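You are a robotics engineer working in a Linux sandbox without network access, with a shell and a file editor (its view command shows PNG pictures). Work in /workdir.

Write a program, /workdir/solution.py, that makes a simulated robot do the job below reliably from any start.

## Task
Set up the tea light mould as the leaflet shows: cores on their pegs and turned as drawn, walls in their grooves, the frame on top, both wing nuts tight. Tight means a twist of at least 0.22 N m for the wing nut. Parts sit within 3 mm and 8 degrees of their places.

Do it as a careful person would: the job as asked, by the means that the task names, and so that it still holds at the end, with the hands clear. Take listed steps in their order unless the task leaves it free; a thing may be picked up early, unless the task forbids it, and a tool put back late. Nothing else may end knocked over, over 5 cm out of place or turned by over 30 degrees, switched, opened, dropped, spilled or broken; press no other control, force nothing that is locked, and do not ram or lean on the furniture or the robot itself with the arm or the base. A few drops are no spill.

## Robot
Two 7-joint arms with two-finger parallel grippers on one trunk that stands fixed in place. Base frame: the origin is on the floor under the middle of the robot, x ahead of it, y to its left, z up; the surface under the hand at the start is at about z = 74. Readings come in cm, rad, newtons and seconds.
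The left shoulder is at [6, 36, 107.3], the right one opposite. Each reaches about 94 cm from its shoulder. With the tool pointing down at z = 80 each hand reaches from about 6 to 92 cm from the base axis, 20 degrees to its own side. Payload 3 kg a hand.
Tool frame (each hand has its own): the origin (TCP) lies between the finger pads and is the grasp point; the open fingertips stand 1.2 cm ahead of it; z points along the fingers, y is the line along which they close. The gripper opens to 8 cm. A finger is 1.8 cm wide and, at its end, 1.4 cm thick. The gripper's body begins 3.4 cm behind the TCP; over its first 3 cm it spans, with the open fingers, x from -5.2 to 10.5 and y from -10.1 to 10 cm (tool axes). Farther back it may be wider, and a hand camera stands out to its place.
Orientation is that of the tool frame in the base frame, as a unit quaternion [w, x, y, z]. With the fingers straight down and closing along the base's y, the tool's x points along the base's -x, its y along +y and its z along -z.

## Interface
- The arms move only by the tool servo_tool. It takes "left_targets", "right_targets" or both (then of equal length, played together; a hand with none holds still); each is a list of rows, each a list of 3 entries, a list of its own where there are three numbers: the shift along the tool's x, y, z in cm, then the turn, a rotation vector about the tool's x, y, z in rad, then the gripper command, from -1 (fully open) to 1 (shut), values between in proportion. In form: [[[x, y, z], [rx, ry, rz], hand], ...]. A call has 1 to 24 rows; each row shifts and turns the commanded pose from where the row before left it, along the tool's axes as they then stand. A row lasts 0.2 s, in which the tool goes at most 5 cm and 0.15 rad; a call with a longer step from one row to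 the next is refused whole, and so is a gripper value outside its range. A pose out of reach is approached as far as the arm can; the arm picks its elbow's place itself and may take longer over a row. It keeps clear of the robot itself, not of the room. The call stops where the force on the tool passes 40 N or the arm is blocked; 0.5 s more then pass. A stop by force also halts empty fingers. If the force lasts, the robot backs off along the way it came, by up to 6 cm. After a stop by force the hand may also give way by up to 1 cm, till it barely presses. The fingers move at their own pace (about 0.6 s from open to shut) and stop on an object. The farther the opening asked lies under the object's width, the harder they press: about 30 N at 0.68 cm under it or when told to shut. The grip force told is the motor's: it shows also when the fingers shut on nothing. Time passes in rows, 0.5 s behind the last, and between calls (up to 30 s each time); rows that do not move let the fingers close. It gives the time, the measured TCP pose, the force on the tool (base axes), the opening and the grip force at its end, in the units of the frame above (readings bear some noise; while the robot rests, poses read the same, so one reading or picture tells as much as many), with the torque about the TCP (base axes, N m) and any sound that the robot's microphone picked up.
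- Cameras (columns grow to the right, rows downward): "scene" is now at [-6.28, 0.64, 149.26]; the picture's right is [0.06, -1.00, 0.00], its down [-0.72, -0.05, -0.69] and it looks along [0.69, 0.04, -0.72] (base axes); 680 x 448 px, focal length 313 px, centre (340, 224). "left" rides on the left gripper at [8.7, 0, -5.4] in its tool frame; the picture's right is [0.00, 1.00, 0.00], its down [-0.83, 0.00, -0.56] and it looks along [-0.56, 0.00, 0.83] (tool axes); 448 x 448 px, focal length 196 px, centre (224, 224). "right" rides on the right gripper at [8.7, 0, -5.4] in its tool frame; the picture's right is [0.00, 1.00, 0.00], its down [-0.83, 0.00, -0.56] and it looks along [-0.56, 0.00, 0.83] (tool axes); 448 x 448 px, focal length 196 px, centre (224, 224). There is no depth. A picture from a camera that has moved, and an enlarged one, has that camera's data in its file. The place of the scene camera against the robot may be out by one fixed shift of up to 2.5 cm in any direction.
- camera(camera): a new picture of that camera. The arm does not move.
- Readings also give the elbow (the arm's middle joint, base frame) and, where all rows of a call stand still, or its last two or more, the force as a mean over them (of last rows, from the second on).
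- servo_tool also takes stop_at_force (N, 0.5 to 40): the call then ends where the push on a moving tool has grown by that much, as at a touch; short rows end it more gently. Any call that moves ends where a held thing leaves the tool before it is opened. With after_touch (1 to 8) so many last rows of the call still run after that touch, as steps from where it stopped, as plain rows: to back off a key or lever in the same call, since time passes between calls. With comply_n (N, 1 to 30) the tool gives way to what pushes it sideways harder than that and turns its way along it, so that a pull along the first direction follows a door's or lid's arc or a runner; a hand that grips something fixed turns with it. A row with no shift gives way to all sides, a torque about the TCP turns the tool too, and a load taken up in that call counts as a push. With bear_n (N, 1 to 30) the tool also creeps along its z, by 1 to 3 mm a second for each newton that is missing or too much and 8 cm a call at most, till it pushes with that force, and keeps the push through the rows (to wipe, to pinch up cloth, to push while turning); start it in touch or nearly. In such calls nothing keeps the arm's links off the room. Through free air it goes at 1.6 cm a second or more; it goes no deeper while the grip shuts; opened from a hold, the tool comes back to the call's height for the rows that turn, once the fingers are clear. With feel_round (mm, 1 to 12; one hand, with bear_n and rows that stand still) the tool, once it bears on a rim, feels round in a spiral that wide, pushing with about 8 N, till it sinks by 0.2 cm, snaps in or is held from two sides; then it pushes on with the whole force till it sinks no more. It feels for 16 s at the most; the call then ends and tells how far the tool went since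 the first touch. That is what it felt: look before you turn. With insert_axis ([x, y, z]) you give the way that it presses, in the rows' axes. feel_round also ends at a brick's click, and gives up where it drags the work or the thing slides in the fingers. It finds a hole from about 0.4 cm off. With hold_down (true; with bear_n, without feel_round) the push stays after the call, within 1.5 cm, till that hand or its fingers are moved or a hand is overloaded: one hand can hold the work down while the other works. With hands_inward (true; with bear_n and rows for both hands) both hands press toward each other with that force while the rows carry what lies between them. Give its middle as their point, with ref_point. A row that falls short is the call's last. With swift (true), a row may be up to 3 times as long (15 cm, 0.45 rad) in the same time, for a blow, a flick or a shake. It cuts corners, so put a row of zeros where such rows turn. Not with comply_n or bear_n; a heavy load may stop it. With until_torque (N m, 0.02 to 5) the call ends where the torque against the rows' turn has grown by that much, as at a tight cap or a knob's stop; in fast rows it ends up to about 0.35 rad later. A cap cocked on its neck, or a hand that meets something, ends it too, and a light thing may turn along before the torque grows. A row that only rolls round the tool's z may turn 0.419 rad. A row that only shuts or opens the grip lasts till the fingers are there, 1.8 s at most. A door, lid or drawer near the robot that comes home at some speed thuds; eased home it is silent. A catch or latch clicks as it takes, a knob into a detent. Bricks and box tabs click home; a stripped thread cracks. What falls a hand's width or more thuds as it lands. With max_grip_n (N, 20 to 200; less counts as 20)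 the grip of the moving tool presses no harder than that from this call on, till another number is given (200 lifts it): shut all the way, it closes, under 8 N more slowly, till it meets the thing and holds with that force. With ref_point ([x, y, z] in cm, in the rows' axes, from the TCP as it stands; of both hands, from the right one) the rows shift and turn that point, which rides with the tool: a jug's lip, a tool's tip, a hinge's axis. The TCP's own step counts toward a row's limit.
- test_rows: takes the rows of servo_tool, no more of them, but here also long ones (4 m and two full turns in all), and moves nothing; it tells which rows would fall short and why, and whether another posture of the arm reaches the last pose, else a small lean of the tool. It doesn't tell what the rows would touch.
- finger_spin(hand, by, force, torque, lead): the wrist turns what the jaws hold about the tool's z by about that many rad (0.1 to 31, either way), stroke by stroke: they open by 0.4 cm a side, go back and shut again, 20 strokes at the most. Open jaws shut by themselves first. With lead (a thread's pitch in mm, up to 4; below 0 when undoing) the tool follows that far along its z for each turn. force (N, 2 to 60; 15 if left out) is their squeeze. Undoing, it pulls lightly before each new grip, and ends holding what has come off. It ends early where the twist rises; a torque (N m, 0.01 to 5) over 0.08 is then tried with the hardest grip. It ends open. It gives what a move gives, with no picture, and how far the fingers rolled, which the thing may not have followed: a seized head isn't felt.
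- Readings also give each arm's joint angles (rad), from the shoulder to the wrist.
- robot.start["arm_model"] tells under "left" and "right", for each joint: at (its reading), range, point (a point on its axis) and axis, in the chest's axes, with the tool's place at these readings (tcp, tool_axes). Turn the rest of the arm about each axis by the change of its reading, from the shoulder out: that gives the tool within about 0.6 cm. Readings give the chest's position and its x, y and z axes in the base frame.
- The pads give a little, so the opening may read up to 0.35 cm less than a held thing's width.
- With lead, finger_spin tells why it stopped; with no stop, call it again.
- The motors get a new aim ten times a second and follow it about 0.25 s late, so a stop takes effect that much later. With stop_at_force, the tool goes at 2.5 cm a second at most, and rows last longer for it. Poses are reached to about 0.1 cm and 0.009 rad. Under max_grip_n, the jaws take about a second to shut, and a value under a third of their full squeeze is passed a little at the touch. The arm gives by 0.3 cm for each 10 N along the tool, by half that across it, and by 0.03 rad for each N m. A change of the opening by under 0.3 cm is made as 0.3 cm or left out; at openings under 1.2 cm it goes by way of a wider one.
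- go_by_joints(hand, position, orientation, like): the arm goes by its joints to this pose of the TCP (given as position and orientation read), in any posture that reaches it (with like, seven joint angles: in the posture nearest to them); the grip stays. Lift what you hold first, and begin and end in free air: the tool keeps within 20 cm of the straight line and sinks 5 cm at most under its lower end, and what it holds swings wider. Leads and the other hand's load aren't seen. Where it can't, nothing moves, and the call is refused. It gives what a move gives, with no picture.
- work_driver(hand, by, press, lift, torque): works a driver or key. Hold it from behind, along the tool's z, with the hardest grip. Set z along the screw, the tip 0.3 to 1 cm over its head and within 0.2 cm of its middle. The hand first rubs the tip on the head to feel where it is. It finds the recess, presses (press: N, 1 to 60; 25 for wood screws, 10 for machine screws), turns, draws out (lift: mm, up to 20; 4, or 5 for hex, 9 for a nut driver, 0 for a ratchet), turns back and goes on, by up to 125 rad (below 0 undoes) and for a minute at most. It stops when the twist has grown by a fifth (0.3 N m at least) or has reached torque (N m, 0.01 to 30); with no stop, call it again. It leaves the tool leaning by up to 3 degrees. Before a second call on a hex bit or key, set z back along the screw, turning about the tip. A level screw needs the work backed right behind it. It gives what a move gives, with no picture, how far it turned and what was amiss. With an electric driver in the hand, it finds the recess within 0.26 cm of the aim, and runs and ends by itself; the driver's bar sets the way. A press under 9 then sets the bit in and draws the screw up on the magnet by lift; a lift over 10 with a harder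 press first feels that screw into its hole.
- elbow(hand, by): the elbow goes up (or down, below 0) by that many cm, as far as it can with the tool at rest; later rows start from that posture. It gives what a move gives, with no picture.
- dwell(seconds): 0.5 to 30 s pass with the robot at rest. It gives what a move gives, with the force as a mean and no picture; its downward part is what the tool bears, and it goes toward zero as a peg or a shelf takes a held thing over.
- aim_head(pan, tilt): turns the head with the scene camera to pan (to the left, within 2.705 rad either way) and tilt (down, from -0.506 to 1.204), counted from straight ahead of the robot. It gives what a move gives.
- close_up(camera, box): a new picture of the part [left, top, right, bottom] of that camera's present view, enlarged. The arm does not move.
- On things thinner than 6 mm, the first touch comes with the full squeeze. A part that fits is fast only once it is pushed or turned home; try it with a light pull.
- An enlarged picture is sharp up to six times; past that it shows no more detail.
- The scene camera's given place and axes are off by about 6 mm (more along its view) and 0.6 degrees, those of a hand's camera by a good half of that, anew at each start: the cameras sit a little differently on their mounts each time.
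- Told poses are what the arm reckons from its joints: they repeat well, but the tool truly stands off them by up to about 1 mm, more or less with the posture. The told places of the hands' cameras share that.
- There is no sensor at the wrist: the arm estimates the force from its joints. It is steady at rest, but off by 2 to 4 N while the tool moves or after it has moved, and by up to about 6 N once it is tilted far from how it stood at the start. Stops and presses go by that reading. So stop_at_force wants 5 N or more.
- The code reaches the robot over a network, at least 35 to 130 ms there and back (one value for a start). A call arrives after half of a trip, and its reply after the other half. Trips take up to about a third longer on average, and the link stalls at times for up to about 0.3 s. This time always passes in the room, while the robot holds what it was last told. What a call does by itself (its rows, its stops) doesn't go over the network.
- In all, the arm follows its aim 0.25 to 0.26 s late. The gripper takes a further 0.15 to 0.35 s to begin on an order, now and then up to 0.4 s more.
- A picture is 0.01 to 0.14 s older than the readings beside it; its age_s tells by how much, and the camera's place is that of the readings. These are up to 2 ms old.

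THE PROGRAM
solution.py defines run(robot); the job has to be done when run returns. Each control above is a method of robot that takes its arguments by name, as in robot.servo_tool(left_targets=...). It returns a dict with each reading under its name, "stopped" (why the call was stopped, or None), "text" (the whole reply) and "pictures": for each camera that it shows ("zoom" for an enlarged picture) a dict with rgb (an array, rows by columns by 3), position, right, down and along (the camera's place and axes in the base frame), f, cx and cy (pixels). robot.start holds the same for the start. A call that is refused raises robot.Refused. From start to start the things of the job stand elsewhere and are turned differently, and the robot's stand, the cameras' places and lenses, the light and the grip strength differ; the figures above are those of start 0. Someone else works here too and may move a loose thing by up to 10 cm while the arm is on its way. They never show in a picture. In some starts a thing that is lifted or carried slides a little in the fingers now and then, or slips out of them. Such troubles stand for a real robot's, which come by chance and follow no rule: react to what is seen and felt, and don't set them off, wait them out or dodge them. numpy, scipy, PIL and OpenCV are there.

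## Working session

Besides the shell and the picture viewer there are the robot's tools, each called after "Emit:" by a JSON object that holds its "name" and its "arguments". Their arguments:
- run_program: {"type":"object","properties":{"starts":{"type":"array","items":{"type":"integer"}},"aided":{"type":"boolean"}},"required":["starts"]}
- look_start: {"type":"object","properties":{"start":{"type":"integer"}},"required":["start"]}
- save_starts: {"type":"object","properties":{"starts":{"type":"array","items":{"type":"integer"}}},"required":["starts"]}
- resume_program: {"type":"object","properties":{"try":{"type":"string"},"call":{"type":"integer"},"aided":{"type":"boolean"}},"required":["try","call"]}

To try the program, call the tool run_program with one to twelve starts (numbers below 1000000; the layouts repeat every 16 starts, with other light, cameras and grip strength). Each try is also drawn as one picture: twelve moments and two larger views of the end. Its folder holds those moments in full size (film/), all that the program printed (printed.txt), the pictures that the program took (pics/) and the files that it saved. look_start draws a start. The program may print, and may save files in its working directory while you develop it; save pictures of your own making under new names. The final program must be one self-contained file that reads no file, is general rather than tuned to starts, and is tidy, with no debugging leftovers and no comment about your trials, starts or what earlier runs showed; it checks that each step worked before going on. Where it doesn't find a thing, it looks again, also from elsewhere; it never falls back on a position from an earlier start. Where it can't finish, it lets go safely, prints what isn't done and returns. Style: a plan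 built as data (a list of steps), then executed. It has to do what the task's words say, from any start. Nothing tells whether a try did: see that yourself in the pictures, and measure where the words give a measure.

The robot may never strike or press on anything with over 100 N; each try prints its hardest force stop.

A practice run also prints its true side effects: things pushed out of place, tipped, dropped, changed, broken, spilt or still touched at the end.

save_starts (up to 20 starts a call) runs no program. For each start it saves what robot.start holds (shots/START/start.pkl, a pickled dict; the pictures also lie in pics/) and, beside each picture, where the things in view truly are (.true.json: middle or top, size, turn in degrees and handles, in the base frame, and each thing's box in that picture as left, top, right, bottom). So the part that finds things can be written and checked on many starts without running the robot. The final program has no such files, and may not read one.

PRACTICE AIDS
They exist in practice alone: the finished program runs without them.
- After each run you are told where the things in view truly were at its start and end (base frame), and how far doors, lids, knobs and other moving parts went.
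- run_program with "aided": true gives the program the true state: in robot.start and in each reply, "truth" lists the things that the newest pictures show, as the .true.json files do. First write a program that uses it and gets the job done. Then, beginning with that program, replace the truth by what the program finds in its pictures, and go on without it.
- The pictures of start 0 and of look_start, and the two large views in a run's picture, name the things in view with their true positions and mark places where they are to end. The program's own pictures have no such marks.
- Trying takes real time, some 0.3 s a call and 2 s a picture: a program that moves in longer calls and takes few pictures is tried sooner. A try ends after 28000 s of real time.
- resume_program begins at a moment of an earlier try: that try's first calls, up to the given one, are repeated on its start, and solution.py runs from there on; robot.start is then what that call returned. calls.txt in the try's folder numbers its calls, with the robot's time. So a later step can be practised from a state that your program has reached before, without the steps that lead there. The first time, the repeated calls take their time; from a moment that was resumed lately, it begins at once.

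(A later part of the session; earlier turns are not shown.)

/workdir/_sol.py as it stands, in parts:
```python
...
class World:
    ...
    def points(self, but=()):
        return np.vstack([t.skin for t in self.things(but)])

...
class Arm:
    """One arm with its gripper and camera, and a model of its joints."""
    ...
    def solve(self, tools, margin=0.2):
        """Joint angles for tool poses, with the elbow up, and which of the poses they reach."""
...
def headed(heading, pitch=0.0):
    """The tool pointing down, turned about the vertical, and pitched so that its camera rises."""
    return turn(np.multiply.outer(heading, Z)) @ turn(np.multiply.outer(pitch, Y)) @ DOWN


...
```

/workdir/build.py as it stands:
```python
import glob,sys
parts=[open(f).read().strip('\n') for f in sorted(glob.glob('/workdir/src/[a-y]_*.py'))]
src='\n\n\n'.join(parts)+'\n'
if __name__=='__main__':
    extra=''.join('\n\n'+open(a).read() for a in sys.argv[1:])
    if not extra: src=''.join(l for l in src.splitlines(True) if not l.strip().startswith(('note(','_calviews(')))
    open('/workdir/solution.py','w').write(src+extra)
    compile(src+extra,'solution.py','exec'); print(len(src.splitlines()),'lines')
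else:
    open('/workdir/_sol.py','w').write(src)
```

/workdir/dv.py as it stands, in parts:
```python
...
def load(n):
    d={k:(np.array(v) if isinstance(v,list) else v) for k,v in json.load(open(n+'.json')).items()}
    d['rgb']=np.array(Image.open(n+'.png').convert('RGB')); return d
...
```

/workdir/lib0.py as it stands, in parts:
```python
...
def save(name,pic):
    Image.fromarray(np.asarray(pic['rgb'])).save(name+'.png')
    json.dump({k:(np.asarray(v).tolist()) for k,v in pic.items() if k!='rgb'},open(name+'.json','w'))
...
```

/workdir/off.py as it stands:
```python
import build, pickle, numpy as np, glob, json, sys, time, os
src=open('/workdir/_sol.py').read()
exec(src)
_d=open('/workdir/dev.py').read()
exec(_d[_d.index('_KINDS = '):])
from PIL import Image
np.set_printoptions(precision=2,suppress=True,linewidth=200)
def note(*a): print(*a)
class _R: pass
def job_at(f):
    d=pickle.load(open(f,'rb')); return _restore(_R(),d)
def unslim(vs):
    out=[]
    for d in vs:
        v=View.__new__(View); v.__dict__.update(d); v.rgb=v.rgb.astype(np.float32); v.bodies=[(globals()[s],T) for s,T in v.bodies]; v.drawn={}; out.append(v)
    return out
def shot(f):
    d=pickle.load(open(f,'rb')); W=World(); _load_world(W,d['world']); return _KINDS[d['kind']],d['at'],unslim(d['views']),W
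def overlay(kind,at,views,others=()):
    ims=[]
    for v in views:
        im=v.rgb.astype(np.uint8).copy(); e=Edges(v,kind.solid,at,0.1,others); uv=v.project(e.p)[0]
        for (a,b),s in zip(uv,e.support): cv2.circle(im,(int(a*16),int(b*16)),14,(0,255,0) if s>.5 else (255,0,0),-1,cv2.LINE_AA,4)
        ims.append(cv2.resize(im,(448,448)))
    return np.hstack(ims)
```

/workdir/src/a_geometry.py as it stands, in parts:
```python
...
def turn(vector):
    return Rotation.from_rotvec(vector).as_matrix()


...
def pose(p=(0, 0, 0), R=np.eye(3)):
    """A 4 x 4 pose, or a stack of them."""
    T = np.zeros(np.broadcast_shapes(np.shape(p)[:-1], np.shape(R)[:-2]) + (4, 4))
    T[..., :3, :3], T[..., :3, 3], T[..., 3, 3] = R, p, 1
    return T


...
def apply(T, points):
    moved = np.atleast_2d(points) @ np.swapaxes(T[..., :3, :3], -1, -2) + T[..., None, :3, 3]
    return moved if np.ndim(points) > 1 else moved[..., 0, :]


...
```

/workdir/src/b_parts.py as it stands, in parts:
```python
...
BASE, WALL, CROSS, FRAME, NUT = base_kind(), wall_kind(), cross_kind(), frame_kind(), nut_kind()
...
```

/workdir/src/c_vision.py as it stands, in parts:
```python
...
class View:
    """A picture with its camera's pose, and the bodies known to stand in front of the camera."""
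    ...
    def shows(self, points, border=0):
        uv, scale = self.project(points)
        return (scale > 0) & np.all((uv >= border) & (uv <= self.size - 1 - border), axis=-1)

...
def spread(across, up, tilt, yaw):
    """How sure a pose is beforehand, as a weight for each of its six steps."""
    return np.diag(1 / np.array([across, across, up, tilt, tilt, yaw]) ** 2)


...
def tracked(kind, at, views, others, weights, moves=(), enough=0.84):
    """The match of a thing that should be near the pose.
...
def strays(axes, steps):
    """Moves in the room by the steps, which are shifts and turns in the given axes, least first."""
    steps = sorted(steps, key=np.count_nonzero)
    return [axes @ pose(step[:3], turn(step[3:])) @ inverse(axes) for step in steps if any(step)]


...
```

```bash
cd /workdir; md5sum solution.py final_v3.py; grep -n -i "stop\|force" runs/049_start518/calls.txt runs/049_start522/calls.txt | head; awk '{print $4}' runs/049_start512/calls.txt | sort | uniq -c; grep -n " camera" runs/049_start512/calls.txt | awk '{printf "%s(%s) ", $1, $2}' | cut -c1-400; echo; for s in 518 522 514; do grep -n " camera" runs/049_start$s/calls.txt | awk '{printf "%s(%s) ", $1, $2}' | cut -c1-600; echo; done; cat runs/049_start512/pics/000_left.json | head -40
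```

```text
89a711e253af3d0c1cb3ffae14d9ff83  solution.py
89a711e253af3d0c1cb3ffae14d9ff83  final_v3.py
     53 camera
    230 close_up
     87 go_by_joints
    644 servo_tool
    310 test_rows
3:3(5.2) 8:8(9.8) 11:11(12.2) 16:16(19.0) 19:19(21.9) 791:791(1260.1) 794:794(1262.3) 799:799(1268.3) 802:802(1270.6) 835:835(1322.9) 838:838(1325.0) 843:843(1332.2) 846:846(1335.2) 878:878(1387.8) 881:881(1390.8) 886:886(1396.1) 889:889(1398.3) 921:921(1450.6) 924:924(1452.8) 929:929(1459.8) 932:932(1462.0) 968:968(1516.7) 971:971(1518.8) 977:977(1527.3) 980:980(1529.5) 1012:1012(1576.1) 1015:101

3:3(3.3) 8:8(6.9) 11:11(9.0) 16:16(13.8) 19:19(16.7) 310:310(486.0) 313:313(488.0) 318:318(492.6) 321:321(494.6) 334:334(537.0) 337:337(539.1) 342:342(545.0) 345:345(547.8) 669:669(1066.3) 672:672(1068.3) 677:677(1073.2) 680:680(1076.0) 745:745(1175.1) 748:748(1177.1) 753:753(1181.6) 756:756(1183.6) 830:830(1279.0) 833:833(1281.1) 838:838(1286.2) 841:841(1288.2) 

3:3(4.1) 8:8(7.3) 11:11(9.3) 16:16(15.1) 19:19(17.1) 328:328(535.4) 331:331(537.3) 336:336(542.2) 339:339(544.9) 843:843(1339.5) 846:846(1341.5) 852:852(1347.7) 855:855(1349.7) 

3:3(2.8) 9:9(7.4) 12:12(9.3) 17:17(14.3) 20:20(16.9) 528:528(798.2) 531:531(800.8) 536:536(805.8) 539:539(808.5) 

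{"position": [56.05, 20.08, 110.04], "right": [-0.0003, 1.0, 0.0004], "down": [0.8267, 0.0, 0.5626], "along": [0.5626, 0.0005, -0.8267], "f": 196.1, "cx": 224.0, "cy": 224.0, "age_s": 0.046}
```

View /workdir/runs/049_start512/film.png

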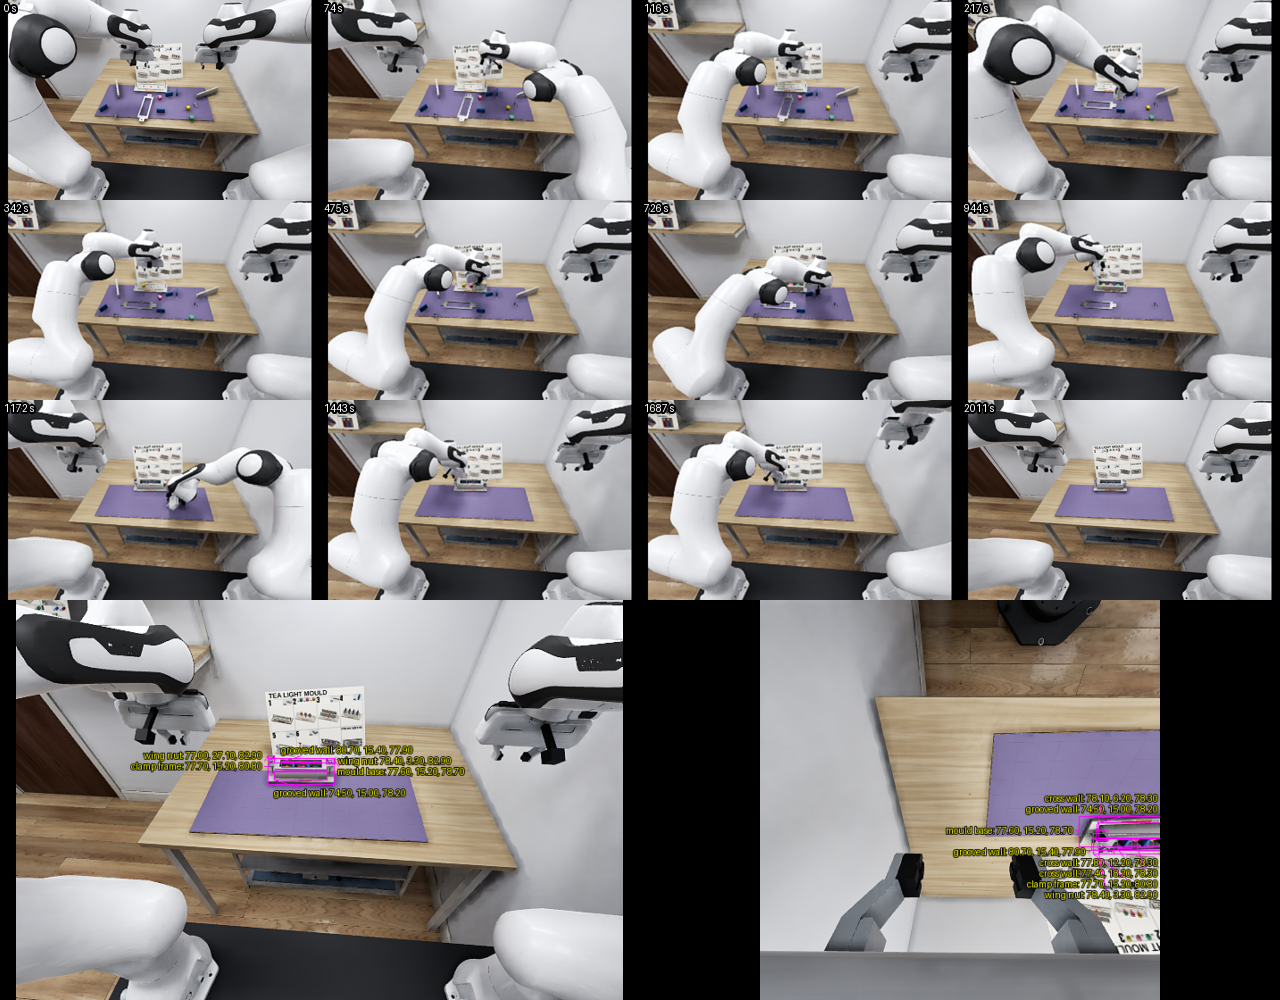

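Emit:
{"name": "save_starts", "arguments": {"starts": [512,514]}}

```text
shots/512: start.pkl, pics/000_scene.true.json, pics/000_right.true.json, pics/000_left.true.json
shots/514: start.pkl, pics/000_scene.true.json, pics/000_right.true.json, pics/000_left.true.json
```

```bash
cd /workdir; cat > /tmp/t.py <<'E'
exec(open("off.py").read())
import re
class R: pass
r=R(); r.start=pickle.load(open('shots/512/start.pkl','rb'))
arm=Arm(r,'right',dict(r.start)); print('shoulder',arm.points[:2])
for x in (75.5,76.4,77,77.5,78,78.4):
  for z in (82.9,86.4,88):
    q,ok=arm.solve(pose((x,3.2,z),headed(np.array([0.])))); print((x,z,bool(ok[0]),round(q[0,3],2)),end=' ')
  print()
def view(f,cast=(0,0)):
    d=json.load(open(f[:-4]+'.json')); d['rgb']=np.array(Image.open(f).convert('RGB')); return View(d,cast)
fs=sorted(glob.glob('runs/049_start512/pics/*.png'), key=lambda f:int(re.findall(r'(\d+)_[a-z]+\.png',f)[0]))
at=pose((76.6,14.8,74.8),turn(np.radians(-89)*Z))
for f in fs[8:200]:
    if 'zoom' not in f: continue
    d=json.load(open(f[:-4]+'.json'))
    if d['f']>420: continue
    v=view(f)
    if not v.shows(apply(at,BASE.solid.middle),100): continue
    m=tracked(BASE,at,[v],(),spread(1,0.1,0.03,0.1),strays(at,itertools.product((0,.6,-.6),(0.7,0,-.7),[0],[0],[0],[0])),0.5)
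    if m.edges>0.42: at=m.pose; print(f.split('/')[-1][:4], '%.2f'%m.edges, at[:3,3], 'yaw %.1f tilt %.1f'%(np.degrees(np.arctan2(at[1,0],at[0,0])), np.degrees(at[0,2])))
E
python3 /tmp/t.py 2>&1 | cut -c1-160 | awk 'NR<8 || NR%2==0'
```

```text
shoulder [[  5.98 -36.01 107.29]
 [  5.98 -36.01 107.29]]
(75.5, 82.9, True, np.float64(0.77)) (75.5, 86.4, True, np.float64(0.79)) (75.5, 88, True, np.float64(0.79)) 
(76.4, 82.9, False, np.float64(0.6)) (76.4, 86.4, False, np.float64(0.6)) (76.4, 88, False, np.float64(0.6)) 
(77, 82.9, False, np.float64(0.6)) (77, 86.4, False, np.float64(0.6)) (77, 88, False, np.float64(0.6)) 
(77.5, 82.9, False, np.float64(0.6)) (77.5, 86.4, False, np.float64(0.6)) (77.5, 88, False, np.float64(0.6)) 
(78, 82.9, False, np.float64(0.6)) (78, 86.4, False, np.float64(0.6)) (78, 88, False, np.float64(0.6)) 
(78.4, 82.9, False, np.float64(0.6)) (78.4, 86.4, False, np.float64(0.6)) (78.4, 88, False, np.float64(0.6)) 
200_ 0.72 [76.61 14.9  75.23] yaw -89.2 tilt 0.0
216_ 0.89 [76.63 14.75 75.23] yaw -89.3 tilt -0.1
242_ 0.70 [76.59 14.74 75.24] yaw -89.5 tilt 0.2
257_ 0.87 [76.65 14.86 75.23] yaw -89.4 tilt -0.2
313_ 0.83 [76.7  14.82 75.24] yaw -89.4 tilt -0.2
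356_ 0.70 [76.64 14.92 75.23] yaw -89.2 tilt 0.7
361_ 0.68 [76.66 14.88 75.26] yaw -89.3 tilt 0.1
374_ 0.76 [76.57 15.04 75.22] yaw -89.2 tilt -0.2
403_ 0.43 [76.18 14.93 75.36] yaw -89.7 tilt -0.2
407_ 0.43 [76.1  14.89 75.13] yaw -89.5 tilt -0.1
420_ 0.64 [76.21 14.83 75.06] yaw -89.2 tilt -0.1
482_ 0.57 [77.08 14.81 75.05] yaw -88.2 tilt 1.4
494_ 0.59 [76.98 14.91 74.95] yaw -87.7 tilt 0.2
519_ 0.52 [76.47 14.52 74.91] yaw -87.9 tilt -1.8
533_ 0.68 [76.67 14.94 74.96] yaw -89.4 tilt -1.8
574_ 0.63 [76.67 14.8  75.19] yaw -89.5 tilt -0.9
625_ 0.54 [76.76 15.07 75.38] yaw -89.9 tilt -5.1
648_ 0.43 [76.66 15.27 75.36] yaw -89.5 tilt -0.1
661_ 0.55 [75.98 15.79 75.5 ] yaw -89.5 tilt 0.6
734_ 0.48 [76.71 15.62 75.44] yaw -89.3 tilt 1.4
753_ 0.45 [76.77 15.39 75.42] yaw -89.0 tilt 0.1
821_ 0.48 [76.93 15.12 75.32] yaw -88.3 tilt -0.2
860_ 0.54 [76.93 15.12 75.3 ] yaw -88.1 tilt -0.2
868_ 0.51 [77.1  15.3  75.55] yaw -88.8 tilt 3.2
```

```bash
cd /workdir; cat > /tmp/m.py <<'E'
import glob,re,sys
from PIL import Image, ImageDraw
def strip(run, wide_index, before, after):
    fs=sorted(glob.glob(f'runs/{run}/pics/*.png'), key=lambda f:int(re.findall(r'(\d+)_[a-z]+\.png',f)[0]))
    wide=[i for i,f in enumerate(fs) if i>2 and f.endswith('_left.png')][::2]
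    i=wide[wide_index]
    return fs[i-before:i+after]
rows=[strip('049_start518',1,7,5),strip('049_start522',1,7,5)]
fs=sum(rows,[]); S=300; W=6
im=Image.new('RGB',(S*W,S*((len(fs)+W-1)//W)))
for k,f in enumerate(fs):
    t=Image.open(f).convert('RGB').resize((S,S)); ImageDraw.Draw(t).text((4,4),f[14:17]+' '+f.split('/')[-1],fill=(255,0,0)); im.paste(t,(k%W*S,k//W*S))
im.save('/tmp/a.png')
E
python3 /tmp/m.py; sed -n 285,311p runs/049_start518/calls.txt | tr '\n' ';'; echo; sed -n 300,329p runs/049_start522/calls.txt | tr '\n' ';'; echo; sed -n 500,529p runs/049_start514/calls.txt | tr '\n' ';'; echo; head -24 runs/049_start514/calls.txt | tr '\n' ';'
```

```text
285 452.7 s servo_tool;286 452.8 s close_up;287 453.0 s test_rows;288 456.5 s servo_tool;289 456.6 s close_up;290 458.1 s test_rows;291 461.1 s servo_tool;292 461.2 s test_rows;293 463.8 s servo_tool;294 463.9 s close_up;295 464.1 s test_rows;296 467.8 s servo_tool;297 469.2 s go_by_joints;298 469.3 s close_up;299 470.3 s test_rows;300 475.5 s servo_tool;301 476.8 s go_by_joints;302 476.9 s close_up;303 477.7 s servo_tool;304 479.9 s servo_tool;305 481.5 s servo_tool;306 482.4 s servo_tool;307 483.6 s servo_tool;308 483.8 s test_rows;309 485.9 s servo_tool;310 486.0 s camera;311 486.2 s test_rows;
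300 487.6 s close_up;301 490.8 s test_rows;302 496.2 s servo_tool;303 498.2 s servo_tool;304 498.3 s test_rows;305 500.9 s servo_tool;306 501.0 s close_up;307 501.1 s test_rows;308 504.6 s servo_tool;309 505.8 s go_by_joints;310 505.9 s close_up;311 507.6 s test_rows;312 509.2 s servo_tool;313 509.2 s close_up;314 510.1 s servo_tool;315 512.3 s servo_tool;316 513.8 s servo_tool;317 515.0 s servo_tool;318 516.1 s servo_tool;319 516.2 s close_up;320 517.7 s test_rows;321 523.4 s servo_tool;322 524.7 s go_by_joints;323 524.8 s test_rows;324 530.2 s servo_tool;325 532.9 s servo_tool;326 533.0 s test_rows;327 535.3 s servo_tool;328 535.4 s camera;329 535.5 s test_rows;
500 765.4 s test_rows;501 765.5 s test_rows;502 765.6 s test_rows;503 765.7 s test_rows;504 765.8 s test_rows;505 765.9 s test_rows;506 766.0 s test_rows;507 766.1 s test_rows;508 766.2 s test_rows;509 767.6 s servo_tool;510 767.9 s test_rows;511 768.0 s test_rows;512 774.2 s servo_tool;513 775.4 s servo_tool;514 776.5 s go_by_joints;515 777.7 s go_by_joints;516 779.0 s go_by_joints;517 779.1 s close_up;518 781.4 s servo_tool;519 784.1 s servo_tool;520 785.6 s servo_tool;521 786.8 s servo_tool;522 787.5 s servo_tool;523 787.6 s test_rows;524 793.0 s servo_tool;525 795.9 s servo_tool;526 796.0 s test_rows;527 798.1 s servo_tool;528 798.2 s camera;529 798.3 s test_rows;
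1 2.0 s servo_tool;2 2.7 s servo_tool;3 2.8 s camera;4 3.0 s test_rows;5 3.9 s servo_tool;6 5.1 s go_by_joints;7 5.2 s test_rows;8 7.3 s servo_tool;9 7.4 s camera;10 7.5 s test_rows;11 9.3 s servo_tool;12 9.3 s camera;13 9.4 s test_rows;14 11.0 s servo_tool;15 11.1 s test_rows;16 14.0 s servo_tool;17 14.3 s camera;18 14.4 s test_rows;19 16.9 s servo_tool;20 16.9 s camera;21 42.4 s test_rows;22 45.9 s servo_tool;23 45.9 s close_up;24 46.0 s close_up;
```

View /tmp/a.png

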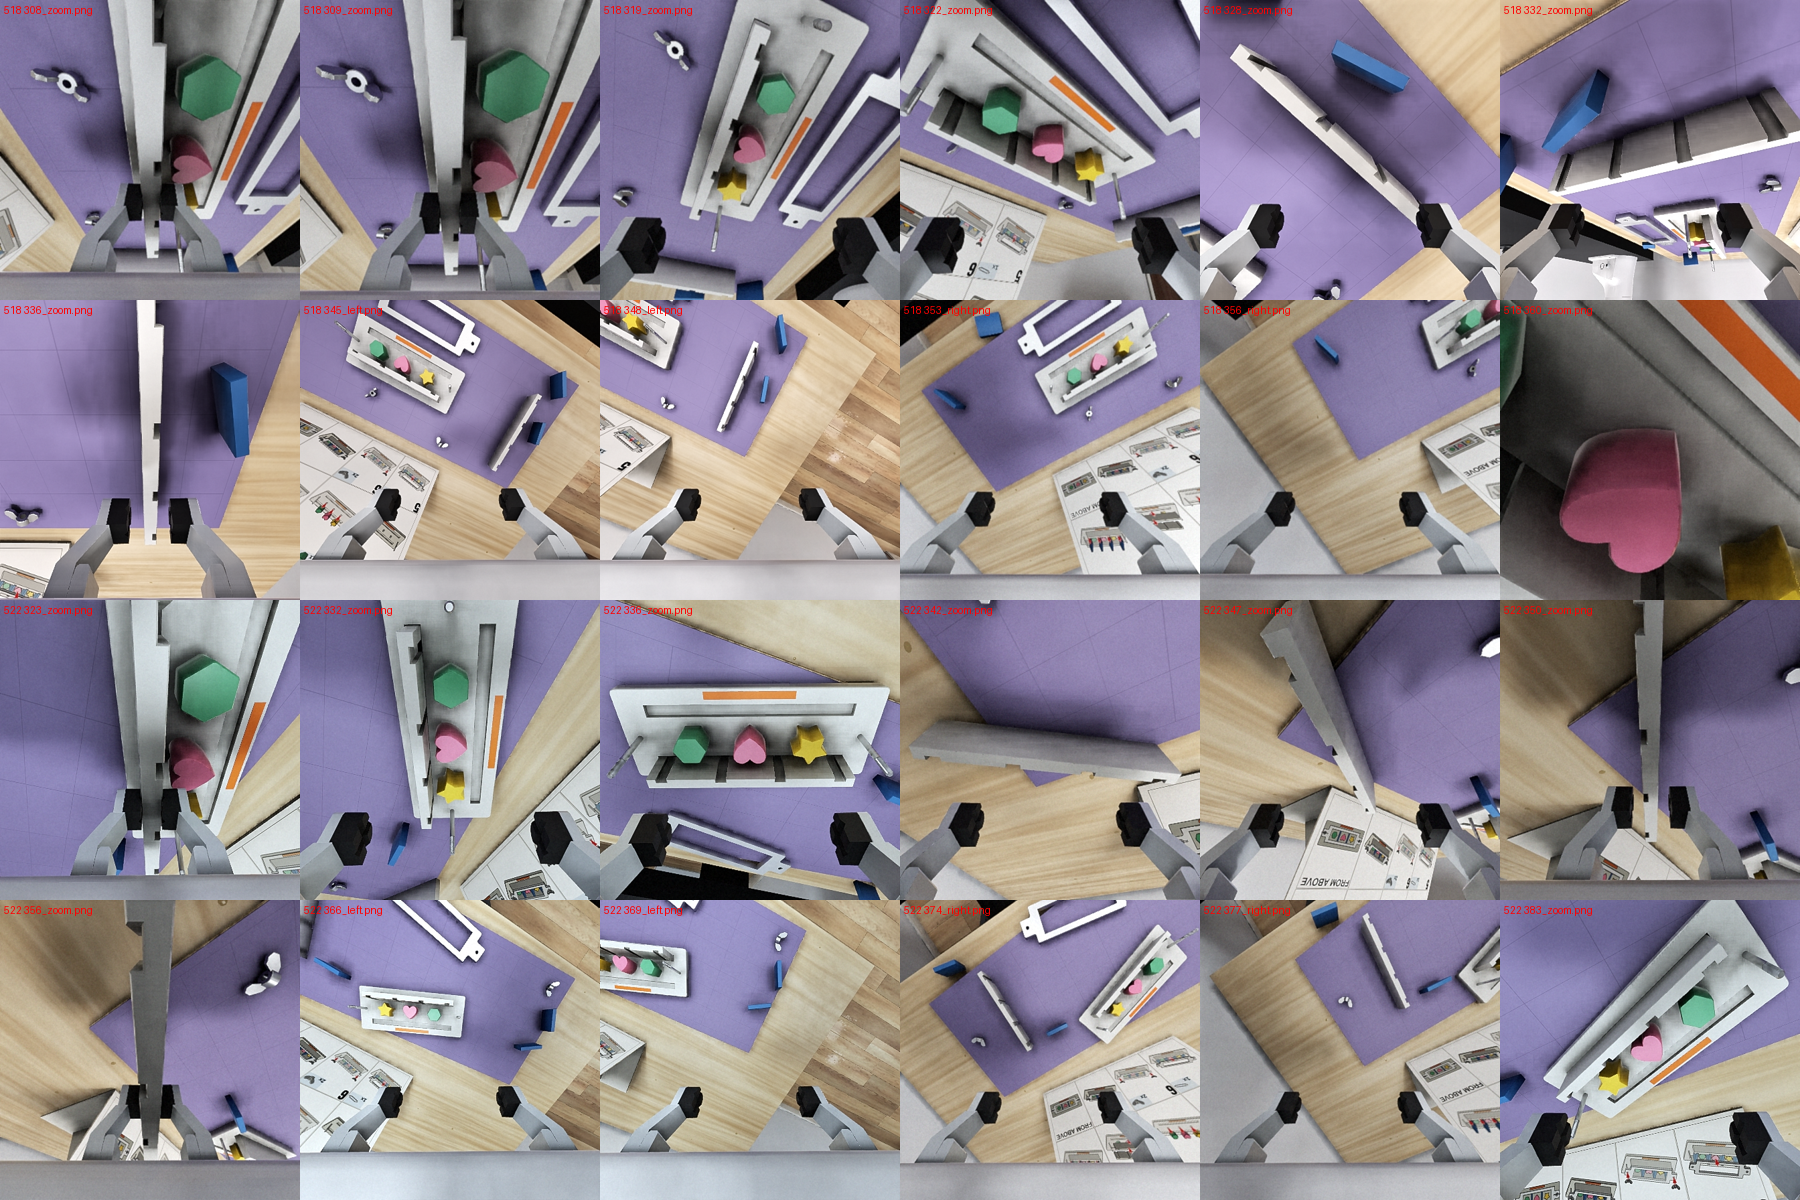

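```bash
cd /workdir; md5sum solution.py final_v3.py; wc -l src/*.py; ls runs | tail -20
```

```text
89a711e253af3d0c1cb3ffae14d9ff83  solution.py
89a711e253af3d0c1cb3ffae14d9ff83  final_v3.py
   224 src/a_geometry.py
   256 src/b_parts.py
   410 src/c_vision.py
   222 src/d_world.py
   250 src/e_arm.py
   434 src/f_planner.py
   616 src/g_job.py
   141 src/y_plan.py
  2553 total
046_start408
046_start409
046_start411
046_start413
046_start414
046_start415
047_start409
048_start409
049_start512
049_start514
049_start515
049_start517
049_start518
049_start520
049_start521
049_start522
049_start523
049_start524
049_start525
049_start526
```

```bash
cd /workdir; cat src/y_plan.py; cat src/b_parts.py
```

```text
# ---------------------------------------------------------------- the plan


class Fit:
    """A part goes down into its place on the base; entry is how deep it is guided on that way.

    way_in holds (x, y, height over the entry, turn about x, turn about y), and trials the offsets at
    which that way is tried; touch is the force that ends it. If the part catches, the presses follow,
    each with the shifts by which it rubs along x and its way of feeling. From the height slides the
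    part finds home alone; shortfalls are the heights to let it go at. proof is the share of its edges
    that a look must find in place.
    """

    most_tilt, most_offset, best_width = 0.85, np.inf, FULL_GAP
    way_in = [(0, 0, 0.4, 0, 0), (0, 0, -0.4, 0, 0)]
    trials = [(0, 0), *circle(0.15, 5)]
    touch, presses = 6, [((), {}), ((), {"feel_round": 3})]
    slides, shortfalls, proof = 0.5, (0, 0.15, 0.3), 0.5

    def __init__(self, words, kind, place, entry, heading=0.0):
        self.words, self.kind, self.entry = words, kind, entry
        self.place = pose(place, turn(heading * Z))
        self.turns, self.touches = kind.fits, [kind]

    def accepts(self, world, at):
        """Whether a part at the pose sits in this place, turned as drawn."""
        turns = self.kind.fits if len(self.kind.variants) <= 2 else self.kind.alike
        return mismatch(self.kind, at, world.base.pose @ self.place, turns) < 0.35

    def done(self, job):
        return self in job.fitted

    def advance(self, job):
        job.bring(self)


class Stand(Fit):
    """A long wall dips one end into its groove, draws it to the groove's end and lowers the other."""

    way_in = [(0.45, 0, 0.9, 0, -0.06), (0.45, 0, 0.2, 0, -0.06), (-0.15, 0, 0.2, 0, -0.06), (-0.15, 0, -0.3, 0, 0)]
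    trials = [(0, 0), (0, 0.1), (0, -0.1), (-0.2, 0), (0, 0.2), (0, -0.2)]
    touch, presses = 10, [([0.05] * 10 + [-0.05] * 3 + [0] * 3, {})]
    slides, shortfalls, proof = 0.05, (0,), 0.76

    def __init__(self, words, y):
        super().__init__(words, WALL, (0, y, 1.1), entry=0.5, heading=np.pi * (y > 0))


class Slide(Fit):
    """A cross wall enters its grooves one corner after the other, since the long walls tip easily."""

    best_width = 2.0
    way_in = [(0, 0.16, 0.8, 0.13, 0), (0, 0.16, 0, 0.13, 0), (0, -0.16, 0, 0.13, 0), (0, -0.16, -0.45, 0, 0),
              (0, 0, -0.5, 0, 0)]
    trials = [(0, 0), (0.1, 0), (-0.1, 0), (0.2, 0), (-0.2, 0), (0, 0.1), (0, -0.1)]
    presses = []
    slides, shortfalls, proof = 2.6, (1.2, 1.6, 2.0), 0.58

    def __init__(self, words, x):
        super().__init__(words, CROSS, (x, 0, BASE_TOP), entry=4.0)
        self.touches = [CROSS, WALL]


class Cover(Fit):
    """The frame goes over both studs."""

    presses = [((), {"feel_round": 4})]
    slides, shortfalls, proof = 1.3, (0, 0.5, 1.0), 0.7

    def __init__(self, words):
        super().__init__(words, FRAME, (0, 0, 5.6), entry=2.4)


class Screw(Fit):
    """A nut goes onto its stud, held on its axis at any heading."""

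    most_tilt, most_offset = 0.12, 0.25
    presses = [((), {"feel_round": 3})]
    slides, shortfalls, proof = 0.22, (0,), 0.62

    def __init__(self, words, x):
        super().__init__(words, NUT, (x, 0, 7.3), entry=0.7)
        self.turns = pose(R=turn(np.outer(np.arange(12) * np.pi / 6, Z)))

    def accepts(self, world, at):
        off = at[:3, 3] - world.seat(self)[:3, 3]
        return np.linalg.norm(off[:2]) < 0.25 and off[2] < 0.35 and at[2, 2] > 0.98


class Tighten:
    """The nuts of the given steps are screwed down; the torque leaves a margin for its rough reading."""

    kind = None

    def __init__(self, words, seats, torque):
        self.words, self.seats, self.torque = words, seats, torque

    def done(self, job):
        return job.tight

    def advance(self, job):
        job.tighten(self)


NUTS = [Screw("first wing nut on its stud", -STUD_X), Screw("second wing nut on its stud", STUD_X)]
PLAN = [
    Fit("star core on its peg", STAR, (-6, 0, BASE_TOP), entry=1.0),
    Fit("heart core on its peg", HEART, (0, 0, BASE_TOP), entry=1.0),
    Fit("hexagon core on its peg", HEXAGON, (6, 0, BASE_TOP), entry=1.0),
    Stand("back wall in its groove", 3.1),
    Stand("front wall in its groove", -3.1),
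    Slide("second cross wall in its grooves", -3),
    Slide("third cross wall in its grooves", 3),
    Slide("first cross wall in its grooves", -9),
    Slide("fourth cross wall in its grooves", 9),
    Cover("frame on top"),
    *NUTS,
    Tighten("both wing nuts tight", NUTS, torque=0.7),
]
MOST_MOVES, MOST_DOUBT = 110, 24


def run(robot):
    job, most_fitted = Job(robot), 0
    for _ in range(MOST_MOVES):
        try:
            job.catch_up()
            step = next((s for s in PLAN if not s.done(job)), None)
            if step is None:
                break
            if len(job.fitted) > most_fitted:
                most_fitted, job.doubt = len(job.fitted), 0.0
            step.advance(job)
        except (Trouble, robot.Refused, ValueError, IndexError) as trouble:
            print(f"Trouble: {trouble}.")
            job.suspect(trouble)
        if job.doubt > MOST_DOUBT:
            break
    job.withdraw()
    undone = [step.words for step in PLAN if not step.done(job)]
    print("Not done: " + "; ".join(undone) + "." if undone else "The mould is set up.")
# ---------------------------------------------------------------- the hand (tool axes)

FINGER = Solid([
    box(-0.9, 0.9, 0, 1.42, -0.7, 1.2),
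    np.vstack([box(-0.9, 0.9, 0, 1.42, -0.8, -0.7), box(-1.05, 1.05, 1.0, 2.5, -2.6, -2.5)]),
    box(-1.05, 1.05, 1.0, 2.5, -3.6, -2.5),
], step=0.3)
PALM = Solid([
    box(-2, 2, -10.1, 10.1, -10.7, -3.45),
    box(-5.25, -2, -1.3, 1.3, -8.3, -4.55),
    np.array([(x, y, z) for x, z in ((10.7, -7), (9.2, -5.05), (7, -6.55), (8.95, -8.35))
              for y in (-1.3, 1.3)]),
    box(2, 9, -0.8, 0.8, -10, -7.3),
    prism(circle(4.6, 8), -16, -10),
    prism(circle(3, 8, 4.3, 4.3), -14.6, -10.5),
], step=0.8)
PAD_SIDE, PAD_BACK, PAD_TIP = 0.9, -0.7, 1.05
FULL_GAP = 8.0
DOWN = turn(np.pi * Y)
CAMERA = pose((8.7, 0, -5.4), turn(-0.594 * Y) @ np.c_[Y, -X, Z])
CAMERA_FOCUS, CAMERA_SIZE = 196.0, 448


def finger_poses(tool, gap):
    half = np.multiply.outer(np.asarray(gap) / 2, Y)
    return [tool @ pose(half), tool @ pose(-half, turn(np.pi * Z))]


# ---------------------------------------------------------------- the parts

TABLE_TOP, BOARD_TOP = 74.0, 74.8
BASE_TOP, FRAME_TOP, STUD_TOP, STUD_X = 1.6, 6.6, 8.0, 11.95
STRIPE = prism([(-4.5, -4.3), (4.5, -4.3), (4.5, -5.1), (-4.5, -5.1)], BASE_TOP)
PITCH = 0.1


def grasps(axis, centre, width, patch, depths, slides=(0,), cost=0.0):
    """(tool pose, width, cost) for each way to close along the axis on two opposite patches.

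    patch holds their half sizes, along the part's z and across it.
    """
    axis, centre = np.asarray(axis, float), np.asarray(centre, float)
    across = unit(np.cross(axis, Z if abs(axis[2]) < 0.5 else Y))
    up = np.cross(across, axis)
    spots = np.array([centre + a * patch[0] * up + b * patch[1] * across
                      for a in np.linspace(-1, 1, 21) for b in np.linspace(-1, 1, 21)])
    found = []
    for angle in np.radians(np.arange(0, 360, 15)):
        back = np.cos(angle) * up + np.sin(angle) * across
        rim = min(patch[0] / (abs(np.cos(angle)) + 1e-6), patch[1] / (abs(np.sin(angle)) + 1e-6))
        R = np.c_[np.cross(back, axis), axis, -back]
        for depth, slide in itertools.product(depths, sorted({*slides, *np.negative(slides)})):
            tool = pose(centre + (rim - depth) * back + slide * R[:, 0], R)
            x, _, z = apply(inverse(tool), spots).T
            hold = np.minimum(PAD_SIDE - np.abs(x), np.minimum(PAD_TIP - z, z - PAD_BACK)).max()
            if hold > 0.3:
                price = cost + 3 * (0.9 - hold) + 0.4 * (max(depths) - depth) + 0.3 * abs(slide)
                found += [(tool, width, price), (tool @ pose(R=turn(np.pi * Z)), width, price)]
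    return found


class Kind:
    """A sort of thing: its shape and colour, how it may lie and how it may be held.

    alike are the turns about its pivot that leave its outline as it is, and fits those of them
    that also leave it fit for its place. plain is its shape without what is sunk or slender.
    """

    def __init__(self, name, colour, solid, holds=(), alike=(), fits=(), pivot=None, plain=None,
                 movable=True, shiny=False):
        self.name, self.colour, self.solid, self.shiny = name, colour, solid, shiny
        self.plain = solid if plain is None else Solid([plain])
        self.pivot = solid.middle if pivot is None else np.asarray(pivot, float)
        self.alike, self.fits = self.group(alike), self.group(fits)
        self.variants = self.alike[distinct(self.alike[:, :3, :3], self.fits[:, :3, :3], 0.1)]
        self.rests = self.stable_rests() if movable else [np.eye(3)]
        if holds:
            tools, widths, costs = (np.array(v) for v in zip(*holds))
            outlook = solid.distance(apply(tools, CAMERA[:3, 3]))
            costs = costs + 2 * np.maximum(0, 4 - outlook)
            free = (PALM.room(tools, solid.skin, 0.5) > 0.3) & (outlook > 2)
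            for T in finger_poses(tools, widths + 0.5):
                free &= FINGER.room(T, solid.skin, 0.5) > 0
            self.grasps, self.widths, self.costs = tools[free], widths[free], costs[free]
            turns = np.vstack([R @ self.alike[:, :3, :3] for R in self.rests])
            turns = turns[np.unique(turns[:, 2].round(2), axis=0, return_index=True)[1]]
            self.set_downs = sorted(turns, key=self.upset)

    def upset(self, R):
        """The angle by which a turn leaves it off upright."""
        return np.arccos(np.clip((R @ self.fits[:, :3, :3])[:, 2, 2].max(), -1, 1))

    def group(self, generators):
        members = np.eye(3)[None]
        for vector in generators:
            count = round(2 * np.pi / np.linalg.norm(vector))
            members = np.concatenate([turn(k * vector) @ members for k in range(count)])
        return pose(self.pivot, members) @ pose(-self.pivot)

    def stable_rests(self):
        """The turns with which it stays lying on a level top, upright first."""
        solid = self.solid
        inner = np.random.default_rng(0).uniform(solid.low, solid.high, (20000, 3))
        weight = inner[solid.distance(inner) < 0].mean(0)
        faces = np.unique(ConvexHull(solid.corners).equations.round(4), axis=0)
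        depth = -(faces[:, :3] @ weight + faces[:, 3])
        ups = []
        for i in np.argsort(faces[:, 2]):
            leans = unit(faces[i, :3] + 0.08 * np.pad(circle(1, 8), ((0, 0), (0, 1)))
                         @ swing(Z, faces[i, :3]).T)
            under = np.argmax(leans @ faces[:, :3].T / depth, axis=1)
            new = all((self.alike[:, :3, :3] @ up @ -faces[i, :3]).max() < 0.99 for up in ups)
            if new and np.all(faces[under, :3] @ faces[i, :3] > 0.999):
                ups.append(-unit(faces[i, :3]))
        return [swing(up, Z) for up in ups]

    def lying(self, rotations, x, y, floor):
        """Poses with these turns, the pivot over x, y and the lowest point on the floor."""
        poses = pose(R=rotations) @ pose(-self.pivot)
        lift = floor - apply(poses, self.solid.corners)[..., 2].min(-1)
        return shifted(poses, np.stack(np.broadcast_arrays(x, y, lift), -1))


def base_kind():
    plate = rounded(-13.5, 13.5, -5.38, 5.38, 0.55)
    end = np.vstack([plate[plate[:, 0] > 0], [(10.58, 5.38), (10.58, -5.38)]])
    stud = np.vstack([prism(circle(0.3, 16, STUD_X), 1.4, STUD_TOP - 0.18),
                      prism(circle(0.21, 16, STUD_X), STUD_TOP)])
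    peg = np.vstack([box(-0.4, 0.4, -0.4, 0.4, 1.4, 2.4), box(-0.35, 0.35, -0.35, 0.35, 1.5, 2.6)])
    pieces = [prism(plate, 0, 1.1), box(-12.5, 12.5, -2.44, 2.44, 0.9, BASE_TOP)]
    pieces += mirrored([box(-12.5, 12.5, 3.765, 5.38, 0.1, BASE_TOP)], Y)
    pieces += mirrored([prism(end, 0.1, BASE_TOP), stud], X) + [peg + x * X for x in (-6, 0, 6)]
    solid = Solid(pieces, [(STRIPE, Z)], bevel=0.05)
    return Kind("mould base", "grey", solid, alike=[np.pi * Z], plain=prism(plate, 0, BASE_TOP),
                movable=False)


def core_kind(name, colour, pieces, bites, alike, fits):
    """bites are (direction in degrees, cost) of the lines along which the jaws may close."""
    socket = prism([(-0.44, -0.44), (0.44, -0.44), (0.44, 0.44), (-0.44, 0.44)], 0)
    solid = Solid([prism(p, 0, 2.7) for p in pieces], [(socket, -Z)], bevel=0.03, step=0.15)
    holds = []
    for degrees, cost in bites:
        R = turn(np.radians(degrees) * Z)
        along, across, _ = (solid.corners @ R).T
        ends = [across[along > along.max() - 0.03], across[along < along.min() + 0.03]]
        middle = (max(e.min() for e in ends) + min(e.max() for e in ends)) / 2
        centre = R @ [(along.max() + along.min()) / 2, middle, 1.35]
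        patch = (1.35, max(0.05, min(np.ptp(e) for e in ends) / 2))
        holds += grasps(R[:, 0], centre, np.ptp(along), patch, (-0.45, 0, 0.6, 1.1), (0, 0.4), cost)
    return Kind(name, colour, solid, holds, alike + [np.pi * Y], fits, pivot=(0, 0, 1.35))


def star_kind():
    ray = np.array([(0.07, 1.726), (0.595, 0.82), (0.3, -0.3)])
    ray = np.vstack(mirrored([ray], X[:2]))
    pieces = [ray @ turn(0.4 * np.pi * k * Z)[:2, :2] for k in range(5)]
    bites = [(90 + 72 * k, 0) for k in range(5)] + [(72 * k, 2.5) for k in range(5)]
    return core_kind("star core", "yellow", pieces, bites, [0.4 * np.pi * Z], [])


def heart_kind():
    lobe = np.array([(0.03, -1.58), (0.69, -1.08), (1.18, -0.56), (1.5, -0.06), (1.62, 0.29),
                     (1.66, 0.5), (1.62, 0.96), (1.56, 1.11), (1.3, 1.43), (0.93, 1.58),
                     (0.71, 1.58), (0.52, 1.52), (0.19, 1.3), (-0.01, 1.06), (-0.03, -1.58)])
    bites = [(0, 0), (90, 0.5), (45, 2.5), (135, 2.5)]
    return core_kind("heart core", "pink", mirrored([lobe], X[:2]), bites, [], [])


def hexagon_kind():
    bites = [(30 + 60 * k, 0) for k in range(3)] + [(60 * k, 2.5) for k in range(3)]
    return core_kind("hexagon core", "green", [circle(1.69, 6)], bites, [np.pi / 3 * Z], [np.pi * Z])


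def wall_kind():
    cuts = [-10.5] + [x + side for x in (-9, -3, 3, 9) for side in (-0.55, 0.55)] + [10.5]
    pieces = [box(-10.5, 10.5, -0.6, 0.2, 0, 4.5)]
    pieces += [box(a, b, -0.6, 0.6, 0, 4.5) for a, b in zip(cuts[::2], cuts[1::2])]
    holds = grasps(Y, (0, 0, 2.25), 1.2, (2.25, 2), (-0.3, 0.05, 0.8), (0, 1.2))
    holds += grasps(Z, (0, 0, 2.25), 4.5, (0.6, 2), (-0.2, 0.3), cost=1)
    for x in (-6, 6):
        holds += grasps(Y, (x, 0, 2.25), 1.2, (2.25, 2), (-0.3, 0.05, 0.8), cost=3)
        holds += grasps(Z, (x, 0, 2.25), 4.5, (0.6, 2), (-0.2, 0.3), (0, 1.2), cost=3)
    return Kind("grooved wall", "grey", Solid(pieces, bevel=0.05), holds, [np.pi * Z, np.pi * Y],
                [np.pi * Y], plain=np.vstack(pieces))


def cross_kind():
    solid = Solid([box(-0.5, 0.5, -2.85, 2.85, 0, 4)], bevel=0.06, step=0.15)
    holds = grasps(X, (0, 0, 2), 1.0, (2, 2.85), (-0.45, -0.15, 0.6), (0, 0.8, 1.4))
    for z in (0.7, 2, 3.3):
        holds += grasps(Y, (0, 0, z), 5.7, (0.7, 0.5), (-0.6, -0.3, 0.1, 0.6), (0, 0.5), cost=1.5)
    for y in (-2, 0, 2):
        holds += grasps(Z, (0, y, 2), 4.0, (0.8, 0.5), (-0.6, -0.3, 0.1), (0, 0.5), cost=2)
    flips = [np.pi * Z, np.pi * X]
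    return Kind("cross wall", "blue", solid, holds, flips, flips)


def frame_kind():
    end = rounded(0, 10.5, -3.68, 3.68, 0.3)
    end = np.vstack([end[end[:, 0] > 1], [(8.52, 3.68), (8.52, -3.68)]])
    pieces = mirrored([box(-10, 10, 2.51, 3.68, 0, 1)], Y)
    pieces += mirrored([prism(end, 0, 1), prism(rounded(8.7, 13.2, -1.65, 1.65, 0.3), 0, 1)], X)
    holes = [(prism(circle(0.43, 12, x), z), n) for x in (-STUD_X, STUD_X) for z, n in ((0, -Z), (1, Z))]
    holds = []
    for x, side in itertools.product((0, -3, 3, -6, 6), (0, -1, 1)):
        width, cost = (1.2, 1.0) if side else (7.4, 0.0)
        holds += grasps(Y, (x, 3.1 * side, 0.5), width, (0.5, 1), (-0.3,), cost=cost + 0.4 * abs(x))
    flips = [np.pi * Z, np.pi * X]
    return Kind("clamp frame", "grey", Solid(pieces, holes, bevel=0.05), holds, flips, flips)


def nut_kind():
    wing = [(0.7, 0.22), (1.2, 0.4), (1.89, 1.29), (1.83, 1.88), (1.4, 2.05), (0.92, 1.78), (0.58, 1)]
    wing = np.array([(x, y, z) for x, z in wing for y in (-0.18, 0.18)])
    hub = prism(circle(0.755, 24), 0, 1) @ turn(np.pi / 24 * Z)
    bore = [(prism(circle(0.34, 16), z), n) for z, n in ((0, -Z), (1, Z))]
    solid = Solid([hub] + mirrored([wing], X), bore, bevel=0.04, step=0.1)
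    holds = grasps(X, (0, 0, 1.55), 3.72, (0.25, 0.18), (-0.45, -0.2, 0.1), (0, 0.4))
    holds += grasps(Z, (0, 0, 0.88), 1.76, (0.45, 0.3), (-0.3, -0.1, 0.1), cost=6)
    for side in (-1, 1):
        holds += grasps(Y, (1.5 * side, 0, 1.5), 0.36, (0.4, 0.3), (-0.5, -0.2), (0, 0.4), cost=7)
        holds += grasps(unit((0, 0.48 * side, 0.88)), (0, -0.29 * side, 0.88), 1.98, (0.2, 0.2), (-0.66,), cost=9)
    kind = Kind("wing nut", "grey", solid, holds, [np.pi * Z], [np.pi * Z], shiny=True)
    kind.set_downs = kind.set_downs[:1]
    return kind


def tip_pinches(at):
    """Grasps on the wing tips of a lying nut, with the fingers just off its floor.

    The first finger to touch may roll the nut, so the pads also cover a tip that has sunk.
    """
    tips = apply(at, np.array([(-1.89, 0, 1.33), (1.89, 0, 1.33)]))
    floor, axis = apply(at, NUT.solid.corners)[:, 2].min(), unit(at[:3, 0] * (1, 1, 0))
    tips = np.vstack([tips, np.minimum(tips, (np.inf, np.inf, floor + 0.4))])
    found = []
    for side, pitch in itertools.product((axis, -axis), np.arange(-0.8, 0.85, 0.1)):
        R = turn(pitch * side) @ np.c_[np.cross(Z, side), side, -Z]
        height = floor + 0.1 - (FINGER.pieces[0] @ R[2]).min()
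        spots = np.r_[tips.mean(0)[:2], height] + np.outer(np.linspace(-1, 1, 41), np.cross(Z, side))
        x, _, z = np.moveaxis((tips - spots[:, None]) @ R, -1, 0)
        aside = PAD_SIDE - np.abs(x).max(-1)
        hold = np.minimum(aside - 0.1, FINGER.high[2] - z.max(-1)) + 0.1 * aside
        if hold.max() > 0.05 and abs(at[2, 0]) < 0.35:
            found.append((inverse(at) @ pose(spots[hold.argmax()], R), 3.68, 5 * (0.45 - hold.max())))
    return found


BASE, WALL, CROSS, FRAME, NUT = base_kind(), wall_kind(), cross_kind(), frame_kind(), nut_kind()
STAR, HEART, HEXAGON = star_kind(), heart_kind(), hexagon_kind()
BOARD = Kind("work board", "purple", Solid([box(-41, 41, -17, 17, 0, 0.8)], step=1.0),
             alike=[np.pi * Z], fits=[np.pi * Z], movable=False)
LEAFLET = Kind("leaflet", "grey", Solid([np.vstack([box(-21, 21, -9.65, 9.65, 0, 0.01),
                                                    box(-21, 21, -0.1, 0.1, 26.4, 26.5)])], step=0.6),
               alike=[np.pi * Z], fits=[np.pi * Z], movable=False)
```

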